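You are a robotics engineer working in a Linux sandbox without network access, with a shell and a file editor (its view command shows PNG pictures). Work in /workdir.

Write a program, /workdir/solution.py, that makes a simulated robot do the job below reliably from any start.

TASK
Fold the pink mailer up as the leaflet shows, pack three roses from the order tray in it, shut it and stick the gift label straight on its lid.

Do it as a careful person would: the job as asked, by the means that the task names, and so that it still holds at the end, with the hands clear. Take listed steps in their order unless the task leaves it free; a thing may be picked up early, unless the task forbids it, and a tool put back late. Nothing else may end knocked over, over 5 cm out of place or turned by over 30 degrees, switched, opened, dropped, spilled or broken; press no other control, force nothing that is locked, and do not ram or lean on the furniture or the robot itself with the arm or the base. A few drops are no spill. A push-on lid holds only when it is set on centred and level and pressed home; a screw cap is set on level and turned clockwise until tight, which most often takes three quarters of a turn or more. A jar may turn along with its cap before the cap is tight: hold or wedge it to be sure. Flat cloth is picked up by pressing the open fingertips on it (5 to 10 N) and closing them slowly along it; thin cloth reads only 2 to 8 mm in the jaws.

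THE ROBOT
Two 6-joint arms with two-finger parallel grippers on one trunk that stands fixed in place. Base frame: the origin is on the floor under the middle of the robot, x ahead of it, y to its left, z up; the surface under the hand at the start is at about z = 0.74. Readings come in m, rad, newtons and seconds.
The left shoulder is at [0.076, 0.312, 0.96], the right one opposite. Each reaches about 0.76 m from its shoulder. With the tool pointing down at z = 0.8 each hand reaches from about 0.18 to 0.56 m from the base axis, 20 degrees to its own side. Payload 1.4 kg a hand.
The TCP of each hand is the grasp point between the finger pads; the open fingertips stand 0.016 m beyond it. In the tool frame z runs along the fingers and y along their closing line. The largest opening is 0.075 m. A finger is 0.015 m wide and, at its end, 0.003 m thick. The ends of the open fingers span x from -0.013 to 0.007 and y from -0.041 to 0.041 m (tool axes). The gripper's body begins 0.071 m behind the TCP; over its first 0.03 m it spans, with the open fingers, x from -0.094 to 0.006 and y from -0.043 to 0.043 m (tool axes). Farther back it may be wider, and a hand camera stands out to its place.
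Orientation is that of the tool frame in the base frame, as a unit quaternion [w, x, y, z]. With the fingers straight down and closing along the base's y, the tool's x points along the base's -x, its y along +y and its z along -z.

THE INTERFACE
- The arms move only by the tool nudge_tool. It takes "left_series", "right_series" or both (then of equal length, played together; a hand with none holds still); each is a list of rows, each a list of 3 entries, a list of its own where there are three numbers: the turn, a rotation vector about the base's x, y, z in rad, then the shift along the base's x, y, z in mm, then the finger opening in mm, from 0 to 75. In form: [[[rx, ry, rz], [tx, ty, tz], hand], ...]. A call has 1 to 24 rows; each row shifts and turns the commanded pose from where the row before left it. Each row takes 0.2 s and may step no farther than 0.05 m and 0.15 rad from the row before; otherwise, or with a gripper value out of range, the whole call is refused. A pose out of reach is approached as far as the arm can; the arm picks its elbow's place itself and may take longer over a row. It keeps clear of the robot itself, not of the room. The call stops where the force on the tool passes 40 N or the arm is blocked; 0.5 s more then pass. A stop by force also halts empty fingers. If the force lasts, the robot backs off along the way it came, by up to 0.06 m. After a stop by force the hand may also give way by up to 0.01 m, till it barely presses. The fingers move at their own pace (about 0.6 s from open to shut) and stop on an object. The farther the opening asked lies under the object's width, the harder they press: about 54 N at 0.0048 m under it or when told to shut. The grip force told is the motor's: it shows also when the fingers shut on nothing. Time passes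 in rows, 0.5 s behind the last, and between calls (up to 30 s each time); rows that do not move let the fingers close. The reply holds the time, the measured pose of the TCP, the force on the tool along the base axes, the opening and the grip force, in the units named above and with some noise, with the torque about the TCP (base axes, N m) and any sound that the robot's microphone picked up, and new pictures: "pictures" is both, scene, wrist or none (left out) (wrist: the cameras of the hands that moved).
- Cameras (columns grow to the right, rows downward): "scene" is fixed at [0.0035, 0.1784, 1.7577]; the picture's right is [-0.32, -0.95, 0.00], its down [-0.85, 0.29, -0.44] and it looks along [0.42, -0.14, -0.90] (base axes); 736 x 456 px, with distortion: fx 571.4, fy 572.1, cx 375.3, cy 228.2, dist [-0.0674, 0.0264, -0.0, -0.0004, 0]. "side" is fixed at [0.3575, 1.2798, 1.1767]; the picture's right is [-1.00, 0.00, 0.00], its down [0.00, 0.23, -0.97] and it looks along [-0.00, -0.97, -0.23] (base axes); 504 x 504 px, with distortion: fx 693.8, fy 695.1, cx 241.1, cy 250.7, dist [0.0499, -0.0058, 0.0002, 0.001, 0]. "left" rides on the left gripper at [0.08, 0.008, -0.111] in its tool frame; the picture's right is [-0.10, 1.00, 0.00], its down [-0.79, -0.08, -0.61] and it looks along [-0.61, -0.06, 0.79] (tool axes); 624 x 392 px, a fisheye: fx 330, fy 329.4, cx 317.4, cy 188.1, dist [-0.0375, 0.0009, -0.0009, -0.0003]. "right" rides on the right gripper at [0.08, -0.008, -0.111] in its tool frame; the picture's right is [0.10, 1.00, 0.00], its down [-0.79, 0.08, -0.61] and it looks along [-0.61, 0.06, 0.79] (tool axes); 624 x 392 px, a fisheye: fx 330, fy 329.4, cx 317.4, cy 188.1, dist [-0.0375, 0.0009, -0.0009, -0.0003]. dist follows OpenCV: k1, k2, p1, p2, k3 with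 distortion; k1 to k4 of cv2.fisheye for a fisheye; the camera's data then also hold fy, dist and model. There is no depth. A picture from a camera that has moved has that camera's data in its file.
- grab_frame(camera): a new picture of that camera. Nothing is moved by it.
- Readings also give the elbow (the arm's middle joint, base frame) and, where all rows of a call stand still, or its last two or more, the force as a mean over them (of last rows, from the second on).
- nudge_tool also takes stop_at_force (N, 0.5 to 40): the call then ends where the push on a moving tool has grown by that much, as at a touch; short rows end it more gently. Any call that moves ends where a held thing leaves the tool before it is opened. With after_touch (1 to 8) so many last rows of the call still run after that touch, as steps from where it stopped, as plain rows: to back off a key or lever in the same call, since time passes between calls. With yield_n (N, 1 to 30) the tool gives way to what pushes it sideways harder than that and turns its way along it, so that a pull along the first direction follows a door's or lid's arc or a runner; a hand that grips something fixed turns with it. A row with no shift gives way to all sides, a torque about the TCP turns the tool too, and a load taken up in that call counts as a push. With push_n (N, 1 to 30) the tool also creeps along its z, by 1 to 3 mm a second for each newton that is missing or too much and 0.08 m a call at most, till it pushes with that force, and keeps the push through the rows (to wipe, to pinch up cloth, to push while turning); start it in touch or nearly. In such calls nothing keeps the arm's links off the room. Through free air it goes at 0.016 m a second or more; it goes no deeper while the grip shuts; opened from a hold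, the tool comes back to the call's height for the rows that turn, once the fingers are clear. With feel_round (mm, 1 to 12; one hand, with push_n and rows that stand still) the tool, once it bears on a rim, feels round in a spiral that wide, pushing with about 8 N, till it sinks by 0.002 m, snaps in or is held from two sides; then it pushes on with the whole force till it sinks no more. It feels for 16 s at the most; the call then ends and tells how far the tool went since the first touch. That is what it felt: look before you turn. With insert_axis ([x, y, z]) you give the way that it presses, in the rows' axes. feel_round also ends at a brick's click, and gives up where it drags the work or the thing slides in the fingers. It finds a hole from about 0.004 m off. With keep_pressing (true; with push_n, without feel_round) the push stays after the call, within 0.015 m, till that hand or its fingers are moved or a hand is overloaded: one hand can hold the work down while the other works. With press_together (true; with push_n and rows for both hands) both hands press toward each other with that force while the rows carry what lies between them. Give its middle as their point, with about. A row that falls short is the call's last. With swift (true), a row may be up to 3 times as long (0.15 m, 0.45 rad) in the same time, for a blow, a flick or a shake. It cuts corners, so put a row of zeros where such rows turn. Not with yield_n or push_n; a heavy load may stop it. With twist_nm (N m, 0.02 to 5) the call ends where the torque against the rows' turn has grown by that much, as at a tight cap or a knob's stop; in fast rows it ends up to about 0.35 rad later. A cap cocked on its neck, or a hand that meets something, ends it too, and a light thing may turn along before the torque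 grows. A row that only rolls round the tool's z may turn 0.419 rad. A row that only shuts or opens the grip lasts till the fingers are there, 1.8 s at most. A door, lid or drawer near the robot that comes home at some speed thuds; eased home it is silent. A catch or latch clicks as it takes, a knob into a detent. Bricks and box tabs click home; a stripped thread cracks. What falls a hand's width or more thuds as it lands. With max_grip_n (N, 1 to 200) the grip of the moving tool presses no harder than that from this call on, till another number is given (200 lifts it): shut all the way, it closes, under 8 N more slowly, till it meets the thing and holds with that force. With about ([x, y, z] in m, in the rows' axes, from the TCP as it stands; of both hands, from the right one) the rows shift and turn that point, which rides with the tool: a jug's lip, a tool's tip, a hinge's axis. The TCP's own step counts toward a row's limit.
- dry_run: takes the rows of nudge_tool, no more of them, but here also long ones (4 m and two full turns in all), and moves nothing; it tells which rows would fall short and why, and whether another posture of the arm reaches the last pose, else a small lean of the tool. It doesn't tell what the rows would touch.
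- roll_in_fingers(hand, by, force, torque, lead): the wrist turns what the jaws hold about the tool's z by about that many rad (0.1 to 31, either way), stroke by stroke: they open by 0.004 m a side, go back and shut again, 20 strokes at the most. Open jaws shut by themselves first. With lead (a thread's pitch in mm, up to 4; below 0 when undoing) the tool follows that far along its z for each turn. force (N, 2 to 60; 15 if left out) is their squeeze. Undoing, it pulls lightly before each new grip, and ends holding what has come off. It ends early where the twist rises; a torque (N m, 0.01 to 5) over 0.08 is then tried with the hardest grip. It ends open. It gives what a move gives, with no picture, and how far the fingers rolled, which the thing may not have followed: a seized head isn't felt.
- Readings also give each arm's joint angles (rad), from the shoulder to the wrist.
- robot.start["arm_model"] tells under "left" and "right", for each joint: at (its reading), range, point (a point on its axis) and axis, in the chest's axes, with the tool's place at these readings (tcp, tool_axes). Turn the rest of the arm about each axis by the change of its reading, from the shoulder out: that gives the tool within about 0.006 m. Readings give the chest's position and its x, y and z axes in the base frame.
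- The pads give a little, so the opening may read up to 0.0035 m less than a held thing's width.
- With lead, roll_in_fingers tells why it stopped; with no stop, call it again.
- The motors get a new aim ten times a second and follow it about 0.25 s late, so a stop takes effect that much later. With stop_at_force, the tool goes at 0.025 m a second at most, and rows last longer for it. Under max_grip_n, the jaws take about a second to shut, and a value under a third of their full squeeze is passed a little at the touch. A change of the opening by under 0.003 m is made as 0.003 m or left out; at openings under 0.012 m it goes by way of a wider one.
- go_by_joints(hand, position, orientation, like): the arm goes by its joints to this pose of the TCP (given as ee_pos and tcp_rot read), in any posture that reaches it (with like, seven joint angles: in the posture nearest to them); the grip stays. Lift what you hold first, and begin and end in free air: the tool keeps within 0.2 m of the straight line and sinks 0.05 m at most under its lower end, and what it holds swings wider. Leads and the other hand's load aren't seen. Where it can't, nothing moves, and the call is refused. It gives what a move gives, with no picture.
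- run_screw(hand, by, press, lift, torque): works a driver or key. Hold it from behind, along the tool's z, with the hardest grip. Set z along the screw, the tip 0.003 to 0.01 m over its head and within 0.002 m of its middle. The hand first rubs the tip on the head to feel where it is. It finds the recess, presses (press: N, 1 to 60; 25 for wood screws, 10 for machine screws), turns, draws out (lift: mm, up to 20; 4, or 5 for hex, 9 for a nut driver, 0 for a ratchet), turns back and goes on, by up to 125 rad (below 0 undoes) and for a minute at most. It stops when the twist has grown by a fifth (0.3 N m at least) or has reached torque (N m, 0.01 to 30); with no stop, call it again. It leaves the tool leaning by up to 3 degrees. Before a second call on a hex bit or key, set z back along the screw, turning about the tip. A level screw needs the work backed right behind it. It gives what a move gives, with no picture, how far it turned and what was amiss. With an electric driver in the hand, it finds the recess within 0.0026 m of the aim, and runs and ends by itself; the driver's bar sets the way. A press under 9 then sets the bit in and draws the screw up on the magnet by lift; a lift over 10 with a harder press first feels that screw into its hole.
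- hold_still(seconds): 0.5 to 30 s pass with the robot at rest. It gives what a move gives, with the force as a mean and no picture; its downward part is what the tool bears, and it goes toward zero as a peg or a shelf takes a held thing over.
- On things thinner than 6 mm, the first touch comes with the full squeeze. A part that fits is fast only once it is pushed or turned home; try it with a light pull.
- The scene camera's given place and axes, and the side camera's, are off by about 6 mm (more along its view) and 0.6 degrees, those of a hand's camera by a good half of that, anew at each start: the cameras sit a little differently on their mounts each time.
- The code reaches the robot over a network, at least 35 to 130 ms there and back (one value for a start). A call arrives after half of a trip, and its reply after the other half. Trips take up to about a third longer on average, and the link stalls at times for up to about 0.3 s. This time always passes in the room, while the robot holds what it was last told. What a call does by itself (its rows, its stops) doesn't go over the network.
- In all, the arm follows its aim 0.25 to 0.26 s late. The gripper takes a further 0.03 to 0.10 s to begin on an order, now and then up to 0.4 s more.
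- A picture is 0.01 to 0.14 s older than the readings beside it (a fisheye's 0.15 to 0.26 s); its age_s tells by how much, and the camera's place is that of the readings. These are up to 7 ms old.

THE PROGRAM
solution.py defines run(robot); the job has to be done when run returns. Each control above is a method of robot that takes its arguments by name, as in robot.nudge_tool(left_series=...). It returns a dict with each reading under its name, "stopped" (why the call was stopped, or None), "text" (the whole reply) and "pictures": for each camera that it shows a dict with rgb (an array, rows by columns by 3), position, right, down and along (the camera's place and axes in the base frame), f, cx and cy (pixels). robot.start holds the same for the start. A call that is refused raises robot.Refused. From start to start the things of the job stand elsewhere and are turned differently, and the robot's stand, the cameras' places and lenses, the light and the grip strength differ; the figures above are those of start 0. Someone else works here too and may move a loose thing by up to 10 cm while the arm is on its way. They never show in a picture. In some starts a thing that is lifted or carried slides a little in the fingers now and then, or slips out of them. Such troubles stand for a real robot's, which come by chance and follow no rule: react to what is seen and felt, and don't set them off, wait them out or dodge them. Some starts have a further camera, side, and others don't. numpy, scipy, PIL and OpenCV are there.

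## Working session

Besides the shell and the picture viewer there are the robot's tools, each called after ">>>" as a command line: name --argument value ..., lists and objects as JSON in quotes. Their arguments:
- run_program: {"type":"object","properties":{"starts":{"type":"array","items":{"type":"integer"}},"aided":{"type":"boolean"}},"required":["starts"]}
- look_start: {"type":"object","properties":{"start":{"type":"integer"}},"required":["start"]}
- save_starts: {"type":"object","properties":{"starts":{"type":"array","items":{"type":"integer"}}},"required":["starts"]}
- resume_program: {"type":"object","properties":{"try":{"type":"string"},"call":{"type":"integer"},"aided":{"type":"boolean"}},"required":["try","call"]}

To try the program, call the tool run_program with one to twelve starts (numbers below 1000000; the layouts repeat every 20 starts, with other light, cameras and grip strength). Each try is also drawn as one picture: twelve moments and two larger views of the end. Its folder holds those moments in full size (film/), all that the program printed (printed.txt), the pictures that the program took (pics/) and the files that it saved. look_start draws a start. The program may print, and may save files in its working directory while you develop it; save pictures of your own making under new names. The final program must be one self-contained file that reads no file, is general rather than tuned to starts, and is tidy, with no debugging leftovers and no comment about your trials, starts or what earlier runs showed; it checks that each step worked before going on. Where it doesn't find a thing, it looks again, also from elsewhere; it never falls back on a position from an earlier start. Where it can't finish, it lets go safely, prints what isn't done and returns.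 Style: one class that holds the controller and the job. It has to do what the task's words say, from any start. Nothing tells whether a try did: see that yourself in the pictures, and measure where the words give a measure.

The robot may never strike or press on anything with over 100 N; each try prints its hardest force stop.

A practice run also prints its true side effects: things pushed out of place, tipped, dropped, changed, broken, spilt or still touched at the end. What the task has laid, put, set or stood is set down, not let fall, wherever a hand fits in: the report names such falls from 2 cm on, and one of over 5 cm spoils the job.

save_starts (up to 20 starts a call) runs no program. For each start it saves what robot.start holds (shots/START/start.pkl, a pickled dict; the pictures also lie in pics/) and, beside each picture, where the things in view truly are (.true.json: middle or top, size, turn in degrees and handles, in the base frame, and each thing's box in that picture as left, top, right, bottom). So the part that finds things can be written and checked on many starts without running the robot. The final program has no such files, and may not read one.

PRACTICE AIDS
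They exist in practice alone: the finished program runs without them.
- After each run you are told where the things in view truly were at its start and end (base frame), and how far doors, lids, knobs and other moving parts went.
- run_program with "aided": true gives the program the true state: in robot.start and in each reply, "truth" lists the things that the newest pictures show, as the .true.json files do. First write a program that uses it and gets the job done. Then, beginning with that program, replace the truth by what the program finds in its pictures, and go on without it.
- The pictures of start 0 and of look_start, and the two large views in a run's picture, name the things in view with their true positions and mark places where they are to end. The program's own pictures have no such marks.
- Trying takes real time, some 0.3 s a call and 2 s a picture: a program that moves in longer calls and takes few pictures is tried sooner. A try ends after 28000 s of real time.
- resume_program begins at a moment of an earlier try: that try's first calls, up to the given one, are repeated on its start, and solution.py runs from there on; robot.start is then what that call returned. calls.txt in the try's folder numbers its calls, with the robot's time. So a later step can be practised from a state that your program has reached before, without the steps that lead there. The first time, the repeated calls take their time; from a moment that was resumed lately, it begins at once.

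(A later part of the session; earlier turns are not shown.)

```bash
cd /workdir && cat src/g_job.py
```

```text
    # ------------------------------------------------------------------ the job

    def slide(self, sides, place, pull):
        """The hands that hold the mailer slide it to this origin and yaw."""
        paths = {side: [] for side in sides}
        for side, share in product(sides, np.linspace(0.1, 1, 10)):
            last = (paths[side] or [self.way[side]])[-1]
            way = self.turned(self.way[side], 2, share * np.degrees(place[1] - self.yaw), (0, 0, 0))
            point = way.point + share * (place[0] - self.origin)
            ahead = (point - last.point) / max(np.linalg.norm(point - last.point), 0.001)
            paths[side].append(way._replace(point=point, force=way.force + pull * ahead, speed=6))
        self.move(paths, hold=2)
        self.origin, self.yaw = place

    def make_room(self, holder, *paths, own=()):
        """The holding hand slides the mailer to where the other can follow these paths, and itself later its own."""
        holding = [self.way[holder]._replace(point=self.way[holder].point - [back, 0, 0]) for back in (0, 0.015)]
        place = self.best_place([(-holder, path) for path in paths] + [(holder, path) for path in (*own, holding)])
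        if place:
            out = np.maximum(-holder * self.to_mailer(place[0]), 0) * [0, -holder, 0]
            self.travel(-holder, self.shifted(self.aside(-holder), out))
            self.hold_down(holder, 2)
            self.slide([holder], place, 0.5)
            self.hold_down(holder)
            self.look(-holder)

    def push_to(self, place, point):
        """Both hands press on the mailer at this point and slide it to this place, if there is one."""
        for _ in range(3):
            if not place or np.linalg.norm(place[0] - self.origin) + 0.15 * abs(place[1] - self.yaw) < 0.02:
                return
            for side in NAME:
                self.press(side, point, (0, -5, 15), 6)
            self.slide(NAME, place, 2.5)
            for side in NAME:
                self.release(side)
            self.travel(RIGHT, self.aside(RIGHT))
            self.look(LEFT)

    def lay_out_blank(self):
        """Both hands slide the flat blank to where there is room to fold it."""
        flat, grip = self.fold, self.path_grip_ear(LEFT, 19)
        paths = [(RIGHT, self.path_press(RIGHT, *ON_BASE)), (LEFT, self.path_pry_ear(LEFT)), (LEFT, grip),
                 (LEFT, self.path_lift_wall(LEFT, grip[-1])), (RIGHT, self.path_press(RIGHT, *ON_FLAP))]
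        self.fold = {**flat, ('wall', BACK): 24}
        paths.append((LEFT, self.path_turn_lid_over(LEFT)))
        self.fold = {**flat, ('wall', BACK): 95, 'tilt': 75, 'lift': 25}
        paths += [(LEFT, self.path_tip_over(LEFT)), (RIGHT, [self.on_front_wall(RIGHT, share) for share in (0, 0.3, 1)])]
        self.fold = flat
        self.push_to(self.best_place(paths), (0, 110, 3))

    def pry_ear(self, attempt):
        path = self.path_pry_ear(LEFT, (10, 9, 11, 8, 12, 9)[attempt])
        self.play(LEFT, path[:2])
        self.settle(LEFT)
        self.go(LEFT, *path[2:])
        self.look(LEFT, {('ear', BACK, LEFT): 19})

    def lift_back_wall(self, _):
        ear = ('ear', BACK, LEFT)
        self.until(lambda: self.fold[ear] > 9, self.pry_ear, 'the back ear does not lift', 6)
        path = self.path_grip_ear(LEFT, self.fold[ear])
        if self.grip(LEFT, [self.drawn(path[0], 40), *path]):
            self.go(LEFT, *self.path_lift_wall(LEFT, path[-1]))
        self.look(LEFT, {ear: 35, ('wall', BACK): 24})

    def turn_lid_over(self, _):
        self.play(LEFT, self.path_turn_lid_over(LEFT))
        self.wait(10)
        self.go(LEFT, *self.path_leave_wall(LEFT))
        self.look(LEFT, {('wall', BACK): 98, ('ear', BACK, LEFT): -40, ('ear', BACK, RIGHT): -20})

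    def tip_over(self, _):
        self.play(LEFT, self.path_tip_over(LEFT))
        self.origin = self.to_base((25, 0, 0))
        self.look(LEFT, {'tilt': 78, 'lift': 20, ('wall', BACK): 85, **{('ear', BACK, side): -20 for side in NAME}})

    def raise_front_wall(self, _):
        self.until(lambda: self.fold['tilt'] > 55, self.tip_over, 'the mailer does not stay on its lid')
        if self.grip(RIGHT, [self.on_front_wall(RIGHT, 0, 60, height=height) for height in (80, 25)]):
            path = [self.on_front_wall(RIGHT, share) for share in np.linspace(0.1, 1, 10)]
            self.go(RIGHT, *path, path[-1]._replace(force=3 * path[-1].force))
            self.hold_down(RIGHT)
            self.fold.update({'tilt': 0, 'lift': 0, ('wall', FRONT): 88})
        expected = {'tilt': self.fold['tilt'], ('wall', BACK): 84, **{('ear', BACK, side): -18 for side in NAME}}
        if self.gap(RIGHT) < 1.2:
            self.release(RIGHT, 40, 80)
            self.fold['wall', FRONT], expected['wall', FRONT] = 0, 45
        self.look(LEFT, expected)

    def raise_walls(self):
        """Stands the back wall up, and the front wall, which the right hand goes on holding."""
        back = ('wall', BACK)
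        self.press(RIGHT, *ON_BASE)
        self.look(LEFT)
        self.until(lambda: self.fold[back] > 14, self.lift_back_wall, 'the back wall does not lift')
        self.play(LEFT, self.path_flatten_ear(LEFT))
        self.release(RIGHT)
        self.press(RIGHT, *ON_FLAP)
        self.look(LEFT, {('ear', BACK, LEFT): 10, back: self.fold[back]})
        self.until(lambda: self.fold[back] > 70, self.turn_lid_over, 'the back wall does not stay up')
        self.release(RIGHT)
        self.travel(RIGHT, self.aside(RIGHT))
        self.until(lambda: self.fold['wall', FRONT] > 70, self.raise_front_wall, 'the front wall is not up')
        self.fix({'tilt': 0, 'lift': 0, ('wall', FRONT): 88})

    def nudge_back_wall(self, side, attempt):
        back = ('wall', BACK)
        self.play(side, self.path_nudge_wall(side, 87 + attempt if self.fold[back] < 87 else 90 - attempt))
        self.look(side, {back: 87})

    def fold_ear(self, side, end, attempt):
        way_in, way_out = self.path_fold_ear(side, end, 162 + 6 * attempt)
        self.play(side, way_in)
        self.wait(3 + 6 * attempt)
        self.go(side, *way_out)
        self.look(side, {('ear', end, side): 85})

    def roll_side_wall(self, side):
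        path = self.path_roll(side)
        self.travel(side, path[0])
        if self.fold['outer', side] < 15:
            hold, held_at, moved = self.way[-side]._replace(speed=4), self.tip(-side), self.tip_up(side)
            self.go(side, *(self.shifted(way, moved) for way in path[1:3]))
            self.move({side: [self.shifted(path[3], moved)], -side: [hold]})
            self.origin = self.to_base((self.tip(-side) - held_at) * [1, 1, 0])
            path = self.path_roll(side)[4:]
        self.go(side, *path)

    def stroke(self, side, squeeze):
        """The fingers shut lightly on the side wall and drag its inner leaf down till they slip; tells if it is rolled."""
        self.go(side, *(self.on_rolled_wall(side, 40, gap) for gap in (16, 16, 0)), hold=6, max_grip_n=squeeze)
        rolled = 7 < self.gap(side) < 12 or squeeze < 8
        for push in range(14, 33, 3):
            if rolled and self.reply[NAME[side] + '_grip_force'] < 30 and self.clicks < 2 and self.tip(side)[2] > 24:
                self.go(side, self.on_rolled_wall(side, 38, 0, push))
        self.go(side, *(self.on_rolled_wall(side, self.tip(side)[2], gap, 5) for gap in (0, 0, 18)), hold=3)
        return rolled

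    def lock_side_wall(self, side, _):
        """Rolls the side wall over the ears, and strokes and presses its inner leaf down till its tabs click home."""
        if self.fold['outer', side] < 80:
            self.roll_side_wall(side)
        else:
            self.play(side, self.path_take_side_wall(side, -12, 30, 33))
        for squeeze in (16, 7, 18, 7, 20, 7, 22, 7):
            if self.clicks >= 2 or not self.stroke(side, squeeze):
                break
        self.release(side, 28, 60)
        self.go(side, self.at(side, (-55, 90, 135), (0, -33, 0), 28), max_grip_n=200)
        self.look(side, {('outer', side): 90, ('top', side): 78, ('inner', side): 101})
        if self.clicks < 2 and self.fold['outer', side] > 80:
            self.press(side, *ON_LEAF)
            self.release(side, draw=30)

    def lock_side(self, side):
        """Folds one side's ears in and locks its wall over them."""
        self.make_room(-side, self.path_roll(side), *(sum(self.path_fold_ear(side, end), []) for end in (BACK, FRONT)),
                       self.path_press(side, *ON_LEAF))
        for end in (BACK, FRONT):
            self.until(lambda: self.fold['ear', end, side] > 74, lambda attempt: self.fold_ear(side, end, attempt),
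                       'an ear does not stay folded in', 4)
        self.until(lambda: abs(self.fold['wall', BACK] - 87) < 3.5, lambda attempt: self.nudge_back_wall(side, attempt),
                   'the back wall does not stand upright', 6)
        self.clicks = 0
        self.until(lambda: self.clicks >= 2, lambda attempt: self.lock_side_wall(side, attempt),
                   f'the {NAME[side]} wall does not lock', 4)
        self.fix({('outer', side): 90, ('top', side): 80, ('inner', side): 99, ('ear', BACK, side): 90, ('ear', FRONT, side): 90})
        self.look(side)

    def take_side_wall(self, side, *place):
        """A hand takes hold of its side's locked wall and presses the mailer on the table."""
        for _ in range(3):
            if self.grip(side, self.path_take_side_wall(side, *place), 6, 12):
                return self.hold_down(side)
            self.look(side)
        raise self.Failed('the mailer cannot be held')

    def hand_over(self, side, *place):
        """This hand takes the mailer over from the other."""
        self.make_room(-side, self.path_take_side_wall(side, *place))
        self.take_side_wall(side, *place)
        self.release(-side, 28, 70)
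        self.look(-side)

    def fold_mailer(self):
        self.until(lambda: self.scene_camera, self.calibrate, 'the flat mailer, the tray or the label is not found')
        self.lay_out_blank()
        self.raise_walls()
        self.lock_side(LEFT)
        self.hand_over(LEFT, -5, 28, 33)
        self.lock_side(RIGHT)

    def inside(self, place):
        return (np.abs(self.to_mailer(place)[:2]) < (54, 85)).all()

    def seek_roses(self, attempt):
        """Finds the roses that are not packed, from afar; the farthest is listed first, and is then seen from close by."""
        self.park(LEFT)
        views = [self.look_at(LEFT, self.things['tray'].middle + [0, 0, 0.13]) if attempt % 2 else self.scene_view()]
        if not attempt % 2:
            self.find_tray(views)
        places = [place for place in self.find_roses(views, self.things['tray'].middle, 0.14 * (1 + attempt)) if not self.inside(place)]
        self.note_roses(sorted(places, key=lambda place: -np.linalg.norm(place - self.shoulder(LEFT))))
        if self.roses:
            close = self.find_roses([self.look_at(LEFT, self.roses[0] + [0, 0, 0.04])], self.roses[0], 0.04)
            self.note_roses(close and close[:1] + self.roses[1:])

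    def take_rose(self, lean, attempt):
        """Lifts a rose, lower down at each attempt as it may be lying; tells whether it is in the fingers."""
        self.roses = []
        self.until(lambda: self.roses, self.seek_roses, 'no rose is found', 4)
        place, rise = self.roses[0], max(2 - 4 * attempt, -8)
        down = min((self.on_rose(place, spin, lean, 64, rise, 12) for spin in sorted(range(-150, 151, 10), key=abs)),
                   key=lambda way: self.awkward(LEFT, [way, self.eased(way, 80)], 'tray', 'rose 0'))
        self.travel(LEFT, self.eased(self.drawn(down, 45), 25))
        if self.from_above([self.hand_view(LEFT)], 0.035, place, (0.012, 0.012), 0.002)[1]['red'].mean() < 0.5:
            return False
        self.go(LEFT, down, hold=2)
        self.settle(LEFT)
        self.go(LEFT, down._replace(gap=0), hold=8, max_grip_n=10)
        held = 30 < self.gap(LEFT) < 60
        self.taken_from[LEFT] = down
        self.go(LEFT, self.eased(down._replace(gap=0 if held else 64), 80, 15))
        return held and self.gap(LEFT) > 25

    def pack_rose(self, attempt):
        """Sets a rose in the first free place in the mailer, or back if it does not go in; counts those that are in."""
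        slot = max(SLOTS + SPARE_SLOTS,
                   key=lambda slot: min([42, *(np.linalg.norm(place[:2] - slot[:2]) for place in self.packed)]))
        wanted = len(self.packed)
        if self.take_rose(slot[3], attempt):
            self.load[LEFT] = 38
            self.play(LEFT, self.path_set_rose(slot))
            down = self.tip(LEFT)[2] < 38
            way_out = self.path_set_rose(slot, down * (self.gap(LEFT) + 7))[::-1]
            self.go(LEFT, *way_out[:1] * 3, *way_out)
            if not down:
                self.let_go(LEFT)
            self.load[LEFT], wanted = 0, wanted + down
        self.taken_from = {}
        for _ in range(2):
            view = self.look_at(LEFT, self.to_base((0, 0, 90)))
            self.look(LEFT)
            self.packed = [self.to_mailer(place) for place in self.find_roses([view], self.origin, 0.11) if self.inside(place)]
            if len(self.packed) >= wanted:
                break

    def press_lid_home(self, push):
        """The shut fingers press on the lid's front edge; tells whether it goes right down."""
        path = self.path_press(RIGHT, (-36, 8, 59), (-90, 0, 30), push)
        self.go(RIGHT, self.eased(path[0], 18, 20), *path, hold=5)
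        down = self.tip(RIGHT)[2] < 68
        self.release(RIGHT, draw=70)
        return down

    def pack_roses(self):
        self.make_room(LEFT, self.path_take_side_wall(RIGHT), own=map(self.path_set_rose, SLOTS))
        self.release(LEFT, 28, 70)
        self.look(LEFT)
        for number in range(len(SLOTS)):
            self.until(lambda: len(self.packed) > number, self.pack_rose, 'a rose is not in the mailer', 5)
        self.note_roses([])
        self.go(LEFT, self.way[LEFT], max_grip_n=200)

    def bend_wing(self, side):
        if self.grip(side, [self.on_wing(side, self.fold['wing', side], 50, draw) for draw in (90, 0)]):
            self.go(side, *self.path_bend_wing(side))
            self.release(side, 30, 80)
        self.look(side, {('wing', side): 35, 'lid': self.fold['lid']})

    def pinch_wing(self, side, attempt):
        way_in, way_out = self.path_pinch_wing(side)
        self.play(side, way_in, hold=5 + 15 * attempt)
        self.go(side, *way_out)
        self.look(side, {('wing', side): 94, 'lid': self.fold['lid']})

    def fold_wing(self, side):
        wing = ('wing', side)
        self.make_room(-side, [self.on_wing(side, 0, 50, 90)], self.path_bend_wing(side), sum(self.path_pinch_wing(side), []))
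        self.until(lambda: self.fold[wing] > 20, lambda _: self.bend_wing(side), 'a wing of the lid does not bend')
        self.until(lambda: self.fold[wing] > 89, lambda attempt: self.pinch_wing(side, attempt),
                   'a wing of the lid does not stay folded in')

    def bend_tuck(self, _):
        lid, tuck = self.fold['lid'], self.fold['tuck']
        if self.grip(RIGHT, [self.on_tuck(RIGHT, lid, tuck, 60, radius) for radius in (80, 33)]):
            path = self.path_bend_tuck(RIGHT)
            self.go(RIGHT, *path[:-2])
            self.wait(8)
            self.go(RIGHT, *path[-2:])
            self.release(RIGHT, 40, 55)
        self.look(RIGHT, {'lid': -8, 'tuck': 65})

    def lower_lid(self, _):
        self.play(RIGHT, self.path_lower_lid(RIGHT))
        self.look(RIGHT, {'lid': 39, 'tuck': self.fold['tuck']})

    def shut_lid(self, _):
        self.press(LEFT, *ON_RIDGE)
        self.look(RIGHT)
        self.until(lambda: self.fold['lid'] > 25, self.lower_lid, 'the lid does not come down')
        bending, leading, pressing = self.path_shut_lid(RIGHT)
        self.play(RIGHT, bending)
        for _ in range(2):
            self.settle(RIGHT)
        self.go(RIGHT, *leading)
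        self.offset[RIGHT] = np.zeros(3)
        self.go(RIGHT, *pressing)
        down = any(map(self.press_lid_home, (7, 11, 15)))
        self.release(LEFT)
        self.travel(LEFT, self.aside(LEFT))
        self.look(RIGHT, SHUT)
        if self.fold['lid'] > 75 and not down:
            raise self.Failed('the lid does not go right down')

    def shut_mailer(self):
        self.take_side_wall(RIGHT)
        self.look(LEFT)
        self.fold_wing(LEFT)
        self.hand_over(LEFT)
        self.make_room(LEFT, [self.on_tuck(RIGHT, 0, 0, 60, 80)], self.path_bend_tuck(RIGHT))
        self.until(lambda: self.fold['tuck'] > 50, self.bend_tuck, 'the tuck does not stay bent')
        self.fold_wing(RIGHT)
        upright, self.fold = self.fold, {**self.fold, 'lid': 39}
        shutting, self.fold = sum(self.path_shut_lid(RIGHT), []), upright
        self.make_room(LEFT, self.path_lower_lid(RIGHT), shutting, own=[self.path_press(LEFT, *ON_RIDGE)])
        self.release(LEFT, 28, 70)
        self.look(LEFT)
        self.until(lambda: self.fold['lid'] > 75, self.shut_lid, 'the lid does not stay shut')
        self.fix({**SHUT, ('wall', BACK): 90, ('wall', FRONT): 90})

    def seek_label(self, attempt):
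        if attempt:
            self.park(RIGHT)
            self.find_label([self.scene_view()])
        place, yaw = self.label
        return self.find_label([self.look_at(RIGHT, place)], place, (0.16, 0.16), 0.001, np.degrees(yaw) + np.arange(-7, 7.5, 0.5))

    def take_label(self):
        """Peels the label off the feeder by the end that stands out; gives the hold."""
        for attempt in range(3):
            if not any(map(self.seek_label, range(3))):
                break
            hold = self.label_hold(LAY + LEAVE)
            self.play(RIGHT, [self.on_label(*self.label, hold, u, z, 24) for u, z in ((-70, 25), (-26, 1))])
            self.settle(RIGHT)
            self.taken_from[RIGHT] = self.on_label(*self.label, hold, 2 * attempt - 25, 6)
            self.go(RIGHT, self.taken_from[RIGHT], hold=6, max_grip_n=30)
            self.go(RIGHT, *(self.on_label(*self.label, hold, u, z, speed=4) for u, z in PEEL))
            self.load[RIGHT] = 50
            self.travel(RIGHT, self.path_label(hold, self.to_base(LABEL_PLACE))[0])
            self.load[RIGHT] = 0
            aim = self.aim_label(hold)
            if aim:
                return aim
            self.taken_from = {}
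        raise self.Failed('the label is not found or does not stay in the fingers')

    def aim_label(self, hold):
        """The hold and the aim at which the label is seen to hang straight over its place; None if it is not seen."""
        middle = self.to_base(LABEL_PLACE)
        self.settle(RIGHT)
        for attempt in range(4):
            view = self.look_at(LEFT, middle + [0, 0, 0.05])
            miss = self.label_miss(view, self.tip(RIGHT)[2] - 74, 39)
            if miss and np.abs(miss[0][:2] / (2, 1)).max() < 4 and abs(miss[1]) < 2.5:
                break
            if miss:
                hold = hold[0] - miss[1], hold[1]
                middle = middle - self.rot(2, self.yaw) @ [miss[0][0], miss[0][1] - 0.42 * miss[1], 0] / 1000
                self.go(RIGHT, self.path_label(hold, middle)[0], hold=2)
            elif attempt:
                return None
        return hold, middle

    def stick_label(self):
        laying = self.path_label(self.label_hold(), self.to_base(LABEL_PLACE), LAY + LEAVE)
        self.push_to(self.best_place([(RIGHT, laying), (LEFT, self.path_press_label(28, -15))]), (0, 78, 60))
        self.look(LEFT)
        hold, middle = self.take_label()
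        self.go(RIGHT, *self.path_label(hold, middle))
        self.settle(RIGHT)
        self.taken_from = {}
        self.travel(LEFT, self.path_press_label(*DABS[0])[0])
        for dab in DABS:
            path = self.path_press_label(*dab)
            self.go(LEFT, *path[1:], hold=3)
            if dab == DABS[1]:
                self.go(RIGHT, *self.path_label(hold, middle, LEAVE, 12))
                self.travel(RIGHT, self.aside(RIGHT))
            self.go(LEFT, *path[2:0:-1])
        self.release(LEFT)
        for _ in range(2):
            miss = self.label_miss(self.look_at(LEFT, self.to_base(LABEL_PLACE)))
            if miss and abs(miss[1]) < 6:
                return
        raise self.Failed('the label is not seen straight on the lid')

    def let_go(self, side):
        """A hand puts back what it carries, lets go of the mailer and leaves."""
        if side in self.taken_from and self.gap(side) > 0.15:
            down = self.taken_from[side]._replace(gap=self.opening[side])
            self.play(side, [self.eased(down, 40), down])
        if np.linalg.norm(self.tip(side)) < 220 or side in self.taken_from:
            self.release(side, min(self.gap(side) + 20, 75), 60)
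        self.park(side)

    def work(self):
        steps = {'fold the mailer': self.fold_mailer, 'pack the roses': self.pack_roses, 'shut the lid': self.shut_mailer,
                 'stick the label on': self.stick_label}
        try:
            for name in list(steps):
                steps[name]()
                del steps[name]
        except (self.Failed, self.robot.Refused) as trouble:
            print(f'Not done: {", ".join(steps)}. Reason: {trouble}.')
        for side in sorted(NAME, key=lambda side: -self.way[side].force[2]):
            try:
                self.let_go(side)
            except (self.Failed, self.robot.Refused) as trouble:
                print(f'Not done: take the {NAME[side]} hand clear. Reason: {trouble}.')
```

```bash
cd /workdir && sed -n 230,345p src/a_head.py
```

```text
        tilt = self.rot(0, error[33]) @ self.rot(1, error[34])
        return tilt @ (tcp - self.shoulder(side)) + self.shoulder(side) + error[30:33], tilt @ axes

    def true_camera(self, side, q, heading, error):
        tcp, axes = self.true_tool(side, q, heading, error)
        mount = self.rot(2, np.pi / 2 + 0.0982 * side) @ self.rot(0, -0.6593)
        return tcp + axes @ (error[6:9] + CAMERA * [1, side, 1]), axes @ self.matrix(error[9:12]) @ mount

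    def joints_for(self, side, tcp, axes, heading):
        """The readings at which the tool truly has this pose."""
        ask, ask_axes = tcp, axes
        for _ in range(3):
            got, got_axes = self.true_tool(side, self.solve(side, ask, ask_axes), heading, self.error[side])
            ask, ask_axes = ask + tcp - got, axes @ got_axes.T @ ask_axes
        return self.solve(side, ask, ask_axes)

    # ------------------------------------------------------------------ readings

    def joints(self, side):
        r = self.reply[NAME[side] + '_joint angles']
        return np.array([-side * r[0], r[1], r[3], r[4], side * (r[5] - np.pi / 2), side * r[6]])

    def gap(self, side):
        return self.reply[NAME[side] + '_finger_gap'] * 1000

    def reading(self, side):
        """The joints' angles and their commands."""
        return self.joints(side), self.solve(side, *self.command[side])

    def strain(self, side, q, command):
        """The joint angles less what the load bends them by, and where each joint stands in its play."""
        ahead, behind = self.trail(side, q, 1), self.trail(side, q, -1)
        lag, friction = command - q - (ahead + behind) / 2, np.maximum(0.6 * (ahead - behind), 0.003)
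        heading = np.clip(lag / friction, -1, 1)
        return q - (lag - heading * friction) * STIFFNESS * GIVE, heading

    def tool(self, side):
        return self.true_tool(side, *self.strain(side, *self.reading(side)), self.error[side])

    def tip(self, side):
        """Where the working fingertip is, in the mailer's frame."""
        tcp, axes = self.tool(side)
        return self.to_mailer(tcp + axes @ [0, self.way[side].finger * self.gap(side) / 2000, 0.016])

    def to_base(self, point):
        return self.origin + np.asarray(point, float) @ self.rot(2, self.yaw).T / 1000

    def to_mailer(self, point):
        return (point - self.origin) @ self.rot(2, self.yaw) * 1000

    # ------------------------------------------------------------------ motion

    def at(self, side, point, turn=(0, 0, 0), gap=0, force=(0, 0, 0), finger=0, speed=30):
        """A Way in the mailer's frame; turn is the hand's spin and its lean toward +u and toward its own side."""
        frame, mirror = self.rot(2, self.yaw), np.array([1., side, 1.])
        spin, back, out = np.radians(turn)
        axes = frame @ self.matrix([-side * out, back, 0]) @ self.rot(2, side * spin) @ DOWN
        return Way(self.to_base(mirror * point), axes, gap, frame @ (mirror * force), side * finger, speed)

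    def posture(self, side, q, gap=0):
        tcp, axes = self.chain(side, q)[:2]
        return Way(tcp + 0.016 * axes[:, 2], axes, gap, np.zeros(3), 0, 35)

    @staticmethod
    def tcp(way):
        return way.point - way.axes @ [0, way.finger * way.gap / 2000, 0.016]

    def turned(self, way, axis, angle, pivot):
        """This Way, turned about an axis of the mailer's frame through the pivot."""
        frame = self.rot(2, self.yaw)
        turn, pivot = frame @ self.rot(axis, np.radians(angle)) @ frame.T, self.to_base(pivot)
        return way._replace(point=pivot + turn @ (way.point - pivot), axes=turn @ way.axes, force=turn @ way.force)

    @staticmethod
    def eased(way, rise=0., speed=6):
        """This Way without its force, and higher by so many mm."""
        return way._replace(point=way.point + [0, 0, rise / 1000], force=np.zeros(3), speed=speed)

    def shifted(self, way, shift):
        return way._replace(point=way.point + self.to_base(shift) - self.origin)

    @staticmethod
    def drawn(way, distance, speed=20):
        """This Way, drawn back along the fingers."""
        return way._replace(point=way.point - way.axes[:, 2] * distance / 1000, speed=speed)

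    def resync(self, side):
        """Takes the measured pose as the commanded one, as the robot does at the start and after a stop."""
        q = self.joints(side)
        self.command[side] = (np.array(self.reply[NAME[side] + '_ee_pos']), self.chain(side, q)[1])
        self.aim[side], self.heading[side] = q, np.zeros(6)
        self.restart_path(side)

    def restart_path(self, side):
        tcp, axes = self.true_tool(side, self.aim[side], self.heading[side], self.error[side])
        self.way[side] = Way(tcp + 0.016 * axes[:, 2], axes, self.opening[side], np.zeros(3), 0, 30)

    def between(self, a, b, share):
        point, gap, force, finger = (x + (y - x) * share for x, y in
                                     ((a.point, b.point), (a.gap, b.gap), (a.force, b.force), (a.finger, b.finger)))
        return Way(point, self.matrix(self.vector(b.axes @ a.axes.T) * share) @ a.axes, gap, force, finger, b.speed)

    def row_count(self, a, b):
        turn = np.linalg.norm(self.vector(b.axes @ a.axes.T))
        return int(np.ceil(max(np.linalg.norm(b.point - a.point) * 1000 / b.speed, turn / min(0.13, 0.015 * b.speed),
                               np.linalg.norm(b.force - a.force) / 3, 0.1)))

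    def sample(self, paths):
        """Cuts the hands' paths into rows that are played together, easing into the last point."""
        steps, last = [], dict(self.way)
        legs = max(map(len, paths.values()))
        for k in range(legs):
            goal = {side: path[min(k, len(path) - 1)] for side, path in paths.items()}
            count = max(self.row_count(last[side], goal[side]) for side in paths)
            shares = np.arange(1., count + 1)
            if k == legs - 1 and count > 1 and max(way.speed for way in goal.values()) > 8:
```

```bash
cd /workdir && cat src/f_fold.py
```

```text
    # ------------------------------------------------------------------ moves that many steps share

    def until(self, done, step, failure, tries=3):
        """Repeats a step till it has worked."""
        for attempt in range(tries):
            if done():
                return
            step(attempt)
        if not done():
            raise self.Failed(failure)

    def aside(self, side):
        """A hand's waiting place, clear of the mailer however it is folded, and with it in view."""
        return min((self.at(side, (-25 - nearer, 205, 180 - nearer / 4), (10, 0, 25)) for nearer in range(0, 81, 20)),
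                   key=lambda way: self.awkward(side, [way]))

    def play(self, side, path, **options):
        self.travel(side, path[0])
        self.go(side, *path[1:], **options)

    def path_press(self, side, point, turn, push):
        down = self.at(side, point, turn, force=(0, 0, -push), speed=4)
        return [self.eased(down, 40, 30), self.eased(down, 8, 15), self.eased(down, 0, 4), down]

    def press(self, side, point, turn, push):
        path = self.path_press(side, point, turn, push)
        self.play(side, path[:2])
        self.settle(side)
        self.go(side, *path[2:])

    def release(self, side, gap=None, draw=45):
        """Takes the force off a hand, opens it to this gap, and draws it back along its fingers."""
        eased = self.eased(self.way[side])
        opened = eased._replace(gap=gap or eased.gap)
        self.go(side, eased, *[opened] * 3, self.drawn(opened, 10, 6), self.drawn(opened, draw))

    def grip(self, side, path, least=1.2, most=5):
        """Follows the path with open fingers and shuts them; tells whether they hold card, and lets go if not."""
        self.play(side, path)
        if path[-1].gap:
            self.settle(side)
        self.go(side, path[-1]._replace(gap=0), hold=4)
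        held = least < self.gap(side) < most
        if not held:
            self.release(side, path[0].gap)
        return held

    def hold_down(self, side, push=9):
        """A hand that holds a wall presses the mailer on the table just where it is, as hard as it can without leaning."""
        self.offset[side], here = np.zeros(3), self.way[side]._replace(point=self.to_base(self.tip(side)))
        self.go(side, min((here._replace(force=np.array([0., 0., -force])) for force in range(push, 1, -1)),
                          key=lambda way: np.linalg.norm(self.within_reach(side, way).axes - way.axes)))

    def swung(self, way, end, angle):
        """This Way, turned along with the front or back wall."""
        return self.turned(way, 1, -end * angle, (54 * end, 0, 1.5))

    # ------------------------------------------------------------------ the back and front walls

    def path_pry_ear(self, side, force=8.5):
        """One fingertip pushes on the cut edge of the flat back ear and takes it up by friction."""
        turn, u = (0, 0, 12), 77

        def edge(angle, push, lift, radius=49.5):
            c, s = self.unit(angle)
            return self.at(side, (u, 85 + radius * c, radius * s), turn, 50,
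                           (0, -push * c - lift * s, lift * c - push * s), 1, 4)
        return [self.at(side, (u, 142, 50), turn, 50, finger=1), self.at(side, (u, 142, 12), turn, 50, finger=1),
                edge(0, 0, -2, 57), *(edge(0, force * share, -2) for share in (.12, .25, .45, .6, .8, 1, 1)),
                *(edge(angle, np.interp(angle, (20, 50), (force, 6)), min(2, angle / 9)) for angle in range(4, 56, 4)),
                edge(45, 2, 1), self.at(side, (u, 142, 35), turn, 50, finger=1, speed=8)]

    def path_grip_ear(self, side, angle):
        """The outer finger slides down behind the lifted back ear and stands it up; then the fingers shut on it."""
        def pad(angle, depth, gap=40, push=2.5, off=0.):
            (c, s), (co, so) = self.unit(angle), self.unit(25)
            way = self.at(side, (72, 85 + 49.5 * c + 1.5 * s - depth * so + off, 49.5 * s - depth * co),
                          (0, 0, 25), gap, (0, -push * s, push * c), 1, 5)
            return way._replace(axes=way.axes @ self.rot(1, 0.14))
        depth = min(20, 49.5 * self.unit(angle)[1] - 1)
        return [pad(angle, depth, push=0, off=8), pad(angle, depth, push=0),
                *(pad(angle + (60 - angle) * share, depth + (28 - depth) * share) for share in (.25, .5, .75, 1)),
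                pad(65, 28, 26, 1), pad(65, 28, 14, 1), pad(65, 28, 0, 1, -1.5)]

    def path_lift_wall(self, side, grip):
        """The held ear swings the back wall up till its crease gives, and is let go where the wall stays."""
        grip = self.eased(grip, speed=12)
        rest = self.swung(grip, BACK, 27)
        return [*(self.swung(grip, BACK, angle) for angle in range(7, 57, 7)), rest,
                self.shifted(rest, (0, 15 * side, 0))._replace(gap=40), self.shifted(rest, (-20, 30 * side, 60))._replace(gap=40)]

    def path_flatten_ear(self, side):
        """The shut fingers press the back ear flat again."""
        def tip(angle, push, off=4):
            point = self.spot(('ear', BACK, LEFT), (78, 118, off), {('ear', BACK, LEFT): angle})
            return self.at(side, point, (0, -20, 0), 0, (0, 0, -push), speed=8)
        return [self.eased(tip(45, 0, 12), 45, 25), tip(45, 0, 12), tip(20, 2), tip(-8, 3), tip(15, 0),
                self.eased(tip(15, 0), 70, 25)]

    def path_turn_lid_over(self, side):
        """The shut fingers go under the lifted tuck, swing the lid over the base and slide down to press the wall."""
        def tip(angle, v=50, push=1., speed=16):
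            c, s = self.unit(angle)
            radius, share = np.interp(angle, (85, 130), (180, 92)), np.clip(angle / 100, 0, 1)
            force = np.array([-s, -1.6 * (1 - share), c]) - 0.6 * (angle > 85) * np.array([c, 0, s])
            return self.at(side, (54 + radius * c + 3 * s, v - 25 * share ** 3, 3 + radius * s),
                           (0, -25 * (1 - share), np.interp(angle, (110, 170), (45, 15))), 0,
                           push * 270 / radius * force, speed=speed)
        start = self.fold['wall', BACK]
        return [tip(start + 15, 135, 0, 30), tip(start - 6, 115, 0, 20), tip(start - 6, 65, 0),
                tip(start + 3, 55, 0.6, 6), *(tip(angle) for angle in np.linspace(start + 12, 126, 10)),
                *(self.behind_wall(side, *stage) for stage in
                  ((130, 80, 3, 3), (128, 65, 4, 4), (130, 54, 5, 4), (138, 54, 7, 1), (146, 54, 9, 0), (150, 54, 14, 0)))]

    def behind_wall(self, side, angle, radius, push, slide, speed=6):
        c, s = self.unit(angle)
        return self.at(side, (54 + radius * c + 3 * s, 25, 3 + radius * s), (0, 0, 25), 0,
                       (-push * s - slide * c, 0, push * c - slide * s), speed=speed)

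    def path_leave_wall(self, side):
        return [*(self.behind_wall(side, *stage) for stage in ((148, 54, 4, 0), (135, 56, 1, 0), (110, 75, 0, -1, 12))),
                *(self.at(side, point, (0, 0, 45), speed=20) for point in ((70, 40, 120), (85, 60, 170), (85, 160, 170)))]

    def path_tip_over(self, side):
        """The shut fingers push the upright lid back till the mailer lies on it."""
        def tip(angle, v=0, push=0.3, speed=10):
            (c, s), radius = self.unit(angle), np.interp(angle, (20, 80), (155, 185))
            return self.at(side, (54 + radius * c - 5 * s, v, radius * s + 5 * c), (-80, -30 + (90 - angle) / 5, 35),
                           force=(push * s, 0, -push * c), speed=speed)
        start = self.fold['wall', BACK] + 18
        return [tip(start, 160, 0), tip(start, 0, 0, 25), *(tip(angle) for angle in (80, 65, 50, 35, 25, 18, 18, 18)),
                self.eased(tip(18), 50, 12)]

    def on_front_wall(self, side, share, gap=0, height=25):
        """The Way at which the fingers straddle the front wall, when that share of the way to standing is done.

        The tipped mailer first rocks forward as a whole, so that the crease then bends the right way.
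        """
        tilt, lift = (self.fold[part] * (1 - share) for part in ('tilt', 'lift'))
        wall, push = np.interp(tilt, (5, 55), (87, self.fold['wall', FRONT])), np.interp(tilt, (45, 70), (3, 0))
        way = self.swung(self.at(side, (-54, 30 + 0.7 * height, height), (-90, 0, 35), gap, speed=12), FRONT, tilt + wall - 90)
        c, s = self.unit(tilt)
        return self.shifted(way, (108 - 108 * c, 0, 108 * s + lift))._replace(force=np.array([0., 0., -push]))

    def path_nudge_wall(self, side, goal):
        """The shut fingers push the upright lid by its wing, so that the back wall passes to this angle."""
        now = self.fold['wall', BACK]
        way = np.sign(goal - now)

        def tip(angle, v=100, speed=12):
            return self.at(side, self.spot('lid', (185, v, 1.5 - 5.5 * way), {('wall', BACK): angle}),
                           (0, 5, 45) if way > 0 else (0, -45, 40), speed=speed)
        return [tip(now - 20 * way, 170), tip(now - 20 * way), tip(now - 4 * way), tip(goal, speed=6), tip(goal), tip(goal),
                tip(now - 12 * way, speed=8), tip(now - 12 * way, 170, 20)]

    # ------------------------------------------------------------------ the ears and the side walls

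    def path_fold_ear(self, side, end, goal=162):
        """The shut fingers push a standing wall's ear round its crease, toward the wall's inner face; and the way out."""
        ear, wall = ('ear', end, LEFT), self.fold['wall', end]
        stages = (-25, 0, 25, 50, 100, 150)
        turns = {BACK: [(5, 5, 38), (5, 5, 40), (5, -3, 42), (15, -13, 40), (45, -30, 30), (50, -40, 25)],
                 FRONT: [(30, 5, 15), (30, 0, 15), (30, -8, 15), (35, -15, 15), (35, -22, 15), (10, -17, 15)]}[end]
        walls = {BACK: (wall, 88, 90, 90, 90, 88), FRONT: [wall] * 6}[end]

        def tip(angle, push=0.55 - 0.25 * end, radius=32.5 - 2.5 * end, speed=8):
            *turn, lean = [np.interp(angle, stages, column) for column in (*np.transpose(turns), walls)]
            point, ahead = self.spot(ear, [(80 * end, 85 + radius, -4), (80 * end, 85 + radius, -3)],
                                     {ear: angle, ('wall', end): lean})
            return self.at(side, point, turn, 0, (ahead - point - [0, 0, angle > 100]) * push, speed=speed)
        start = self.fold['ear', end, side]
        return ([tip(start - 20, 0, 72, 20), tip(start - 28, 0, speed=15),
                 *(tip(angle) for angle in np.linspace(start, goal, 10)), tip(goal, 1.5)],
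                [tip(goal * .75, 0), tip(goal * .45, 0), tip(goal * .3, 0, 60), self.eased(tip(goal * .3, 0, 90), 40, 25)])

    def path_roll(self, side):
        """The fingers raise a side flap and roll it over, opening on the way; they straddle it and close."""
        parts = 'outer', 'top', 'inner'
        start = np.maximum([self.fold[part, side] for part in parts], (15, 0, 0))

        def pad(v, z, out, gap, force=(0, 0), speed=6, finger=-1):
            return self.at(side, (-12, v, z), (0, -33, out), gap, (0, *force), finger, speed)

        def on_flap(angles, radius, out, gap, push, inward=0., off=3):
            _, v, z = self.spot(('inner', LEFT), (0, 152.1 + radius, -off), dict(zip(product(parts, [LEFT]), angles)))
            c, s = self.unit(sum(angles))
            return pad(v, z, out, gap, (-push * s - inward, push * c))
        if start.sum() > 115:
            path = [pad(v, z, out, gap, (-push, 0), 8, 1) for v, z, out, gap, push in
                    ((165, 70, 45, 72, 0), (140, 22, 45, 72, 0), (112, 30, 45, 72, 1), (92, 45, 40, 50, 2))]
            path += [pad(62, 62, 28, 34), pad(63, 48, 12, 32, (1, -6), 3), pad(64, 34, 0, 32, (2, -4), 3)]
        else:
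            if self.fold['outer', side] < 15:
                path = [pad(226, 70, 30, 0), pad(220, 8, 30, 0, speed=12), pad(199, 8, 30, 0, (-1, 0)),
                        pad(198, 22, 30, 0, (-1.5, 0.5))]
            else:
                path = [on_flap(start, radius, 30, 0, 0, off=12) for radius in (90, 40)]
            path += [on_flap(start + share * np.maximum([80, 35, 10] - start, 0), 42, 30 - 15 * share, 62 * share - 9,
                             1, 1.5 - share) for share in np.linspace(.15, 1, 6)]
            path += [on_flap(np.maximum(angles, start), 36, out, 56, 3, 1) for angles, out in
                     (((88, 35, 12), 13), ((90, 40, 20), 11), ((90, 45, 30), 8), ((90, 50, 40), 5))]
            path += [pad(50, 45, 0, 56, (0, -5), 5), pad(52, 28, 0, 56, (2, -3), 5), pad(66, 30, 0, 38, (0, -1), 4)]
        return path + [pad(85 - gap / 2, 30, 0, gap, (0, -1), 5) for gap in (30, 22, 14, 14)]

    def on_rolled_wall(self, side, height, gap=0, push=0):
        return self.at(side, (-12, 85, height), (0, -33, 0), gap, (0.2 * push, 0, -push), speed=4)

    def tip_up(self, side):
        """The holding hand tips the mailer till this side's flap is off the table; gives how far its edge has moved."""
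        hold, (tcp, axes), edge = self.way[-side], self.tool(-side), (0, 207 * side, 0)
        in_hand = (self.to_base(edge) - tcp) @ axes
        for angle in (7, 11, 15):
            self.go(-side, self.turned(hold._replace(force=0.2 * hold.force, speed=4), 0, angle * side, (0, -88 * side, 0)))
            tcp, axes = self.tool(-side)
            moved = self.to_mailer(tcp + axes @ in_hand) - edge
            self.last_score = moved
            if moved[2] > 25:
                break
        return moved * [1, 1, 0]

    def path_take_side_wall(self, side, u=-22, z=38, lean=38):
        down = self.at(side, (u, 85, z), (0, -lean, 0), 26, speed=12)
        return [self.drawn(down, 60), down]

    # ------------------------------------------------------------------ the lid

    def on_wing(self, side, angle, gap=0, draw=0, speed=10):
        """The Way at which the fingers straddle a wing of the upright lid, or are drawn back from there."""
        way = self.turned(self.at(side, (0, 0, 0), (-90, 0, 45), gap, speed=speed), 2, side * angle, (0, 0, 0))
        way = self.turned(way, 1, 90 - self.fold['wall', BACK] - self.fold['lid'], (0, 0, 0))
        point = self.spot(('wing', side), (170, side * 108, 1.5), {('wing', side): angle})
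        return self.drawn(way._replace(point=self.to_base(point)), draw, speed)

    def path_bend_wing(self, side):
        return [self.on_wing(side, angle) for angle in (15, 30, 45, 60, *[75] * 10, 60, 38)]

    def path_pinch_wing(self, side):
        """One of the open fingers pushes the upright lid's wing right round; then both pinch it against the lid."""
        wing = ('wing', LEFT)

        def pad(angle, gap=70, push=1., radius=36, speed=8):
            lid = self.fold['lid'] + np.interp(angle, (-10, 10, 40, 80), (0, 8, 8, 0))
            at, ahead = self.spot(wing, [(162, 76.4 + radius, -4), (162, 76.4 + radius, -3)], {wing: angle, 'lid': lid})
            return self.at(side, at, (90, 0, 50), gap, (ahead - at) * push, 1, speed)
        return ([pad(-20, push=0, radius=90), pad(0, push=0, speed=15),
                 *(pad(angle, push=np.interp(angle, (45, 90), (1.6, 1))) for angle in range(30, 136, 15)),
                 pad(145, 52), pad(152, 36), pad(160, 22), pad(170, 12), pad(188, 0, 0)],
                [*(pad(angle, gap, 0, speed=2) for angle, gap in ((152, 36), (120, 70), (85, 70))),
                 pad(60, push=0), pad(0, push=0, radius=94, speed=20)])

    def on_tuck(self, side, lid, tuck, gap=0, radius=33, speed=10):
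        """The Way at which the fingers straddle the tuck from its tip."""
        way = self.at(side, (0, 0, 0), (90, 0, 30), gap, speed=speed)
        way = self.turned(way, 1, 90 - self.fold['wall', BACK] - lid - tuck, (0, 0, 0))
        return way._replace(point=self.to_base(self.spot('tuck', (215.5 + radius, 25 * side, 1.5),
                                                         {'lid': lid, 'tuck': tuck})))

    def path_bend_tuck(self, side):
        stages = (0, 15), (0, 30), (0, 45), (0, 60), (-15, 85), (-35, 115), (-25, 85), (-15, 60)
        return [self.on_tuck(side, *stage) for stage in stages]

    def path_lower_lid(self, side):
        """The shut fingers push the upright lid forward from behind, till it stays half shut."""
        def tip(angle, push=0., off=2, speed=8):
            c, s = self.unit(angle)
            force = np.array([-c, 0, -s]) + 0.8 * (angle < 45) * np.array([s, 0, -c])
            return self.at(side, self.spot('lid', (199, 8, -off), {'lid': angle}),
                           (-90, np.interp(angle, (0, 60), (22, 0)), 30), 0, push * force, speed=speed)
        start = self.fold['lid']
        return [tip(start, off=25), tip(start, off=4), *(tip(angle, 1.1) for angle in np.linspace(start, 40, 4)[1:]),
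                tip(60, 0.7), *[tip(78, 0.5)] * 10, tip(50), tip(35), tip(35, off=40, speed=15)]

    def path_shut_lid(self, side):
        """The front fingertip bends the tuck in and leads it behind the front wall; the other presses the lid down."""
        def front(lid, tuck, off=1., speed=6):
            at, ahead = self.spot('tuck', [(249, 8, -off), (249, 8, 1 - off)], {'lid': lid, 'tuck': tuck})
            return self.at(side, at, (-90, -15, 30), 50, (ahead - at) * (tuck - self.fold['tuck']) / 15, -1, speed)

        def back(angle, push=0., off=1):
            return self.at(side, self.spot('lid', (165, 8, -off), {'lid': angle}), (-90, 10, 30), 60, (0, 0, -push), 1, 6)
        lid, tuck = self.fold['lid'], self.fold['tuck']
        return ([front(lid, tuck, 40), front(lid, tuck, 6, 12), front(lid, tuck), front(lid, 90), front(45, 110)],
                [front(52, 110), front(59, 110), front(65, 108)],
                [front(70, 104), back(75, 1.5), back(82, 2), back(90, 4), *[back(90, 6)] * 3, back(90), back(90, off=50)])

    # ------------------------------------------------------------------ roses and label

    def on_rose(self, place, spin, lean, gap, rise=0, speed=25):
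        """The Way at which the fingers are round the head of a rose that stands at this place."""
        axes = self.rot(2, np.radians(spin)) @ self.rot(1, -np.radians(lean)) @ DOWN
        return Way(place + [0, 0, (35 + rise) / 1000] + axes @ [0.006, 0, 0.014], axes, gap, np.zeros(3), 0, speed)

    def path_set_rose(self, slot, gap=0):
        u, v, spin, lean = slot
        return [self.on_rose(self.to_base((u - short, v, 0)), np.degrees(self.yaw) + spin, lean, gap, rise, speed)
                for short, rise, speed in ((15, 80, 20), (5, 53, 10), (0, 0, 8))]

    def on_label(self, middle, yaw, hold, u, z, gap=0, speed=10):
        """The right hand's Way for a label's near end: u along it and z over its middle; hold is slant and lean."""
        (slant, lean), frame = np.radians(hold), self.rot(2, yaw)
        axes = frame @ self.rot(1, -lean) @ self.rot(0, slant) @ self.rot(2, -np.pi / 2) @ DOWN
        return Way(middle + frame @ [u, 0, z] / 1000, axes, gap, np.zeros(3), 0, speed)

    def path_label(self, hold, middle, stages=LAY, gap=0):
        """The right hand's Ways for these stages over the lid."""
        return [self.on_label(middle, self.yaw, hold, u, z, gap, 4) for u, z in stages]

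    def path_press_label(self, u, v):
        return self.path_press(LEFT, np.add(LABEL_PLACE, (u, v, 1)), (0, 0, 30), 8)

    def label_hold(self, stages=()):
        """The hold on the label that is easiest at the feeder, and in these stages over the lid."""
        def cost(hold):
            ways = [self.on_label(*self.label, hold, u, z) for u, z in ((-70, 25), PEEL[0], PEEL[-1])]
            ways += self.path_label(hold, self.to_base(LABEL_PLACE), stages)
            return self.awkward(RIGHT, ways, 'feeder', 'label') + abs(hold[0] - 25) + 3 * abs(hold[1] - 60)
        return min(product(range(-20, 41, 5), range(45, 71, 5)), key=cost)
```

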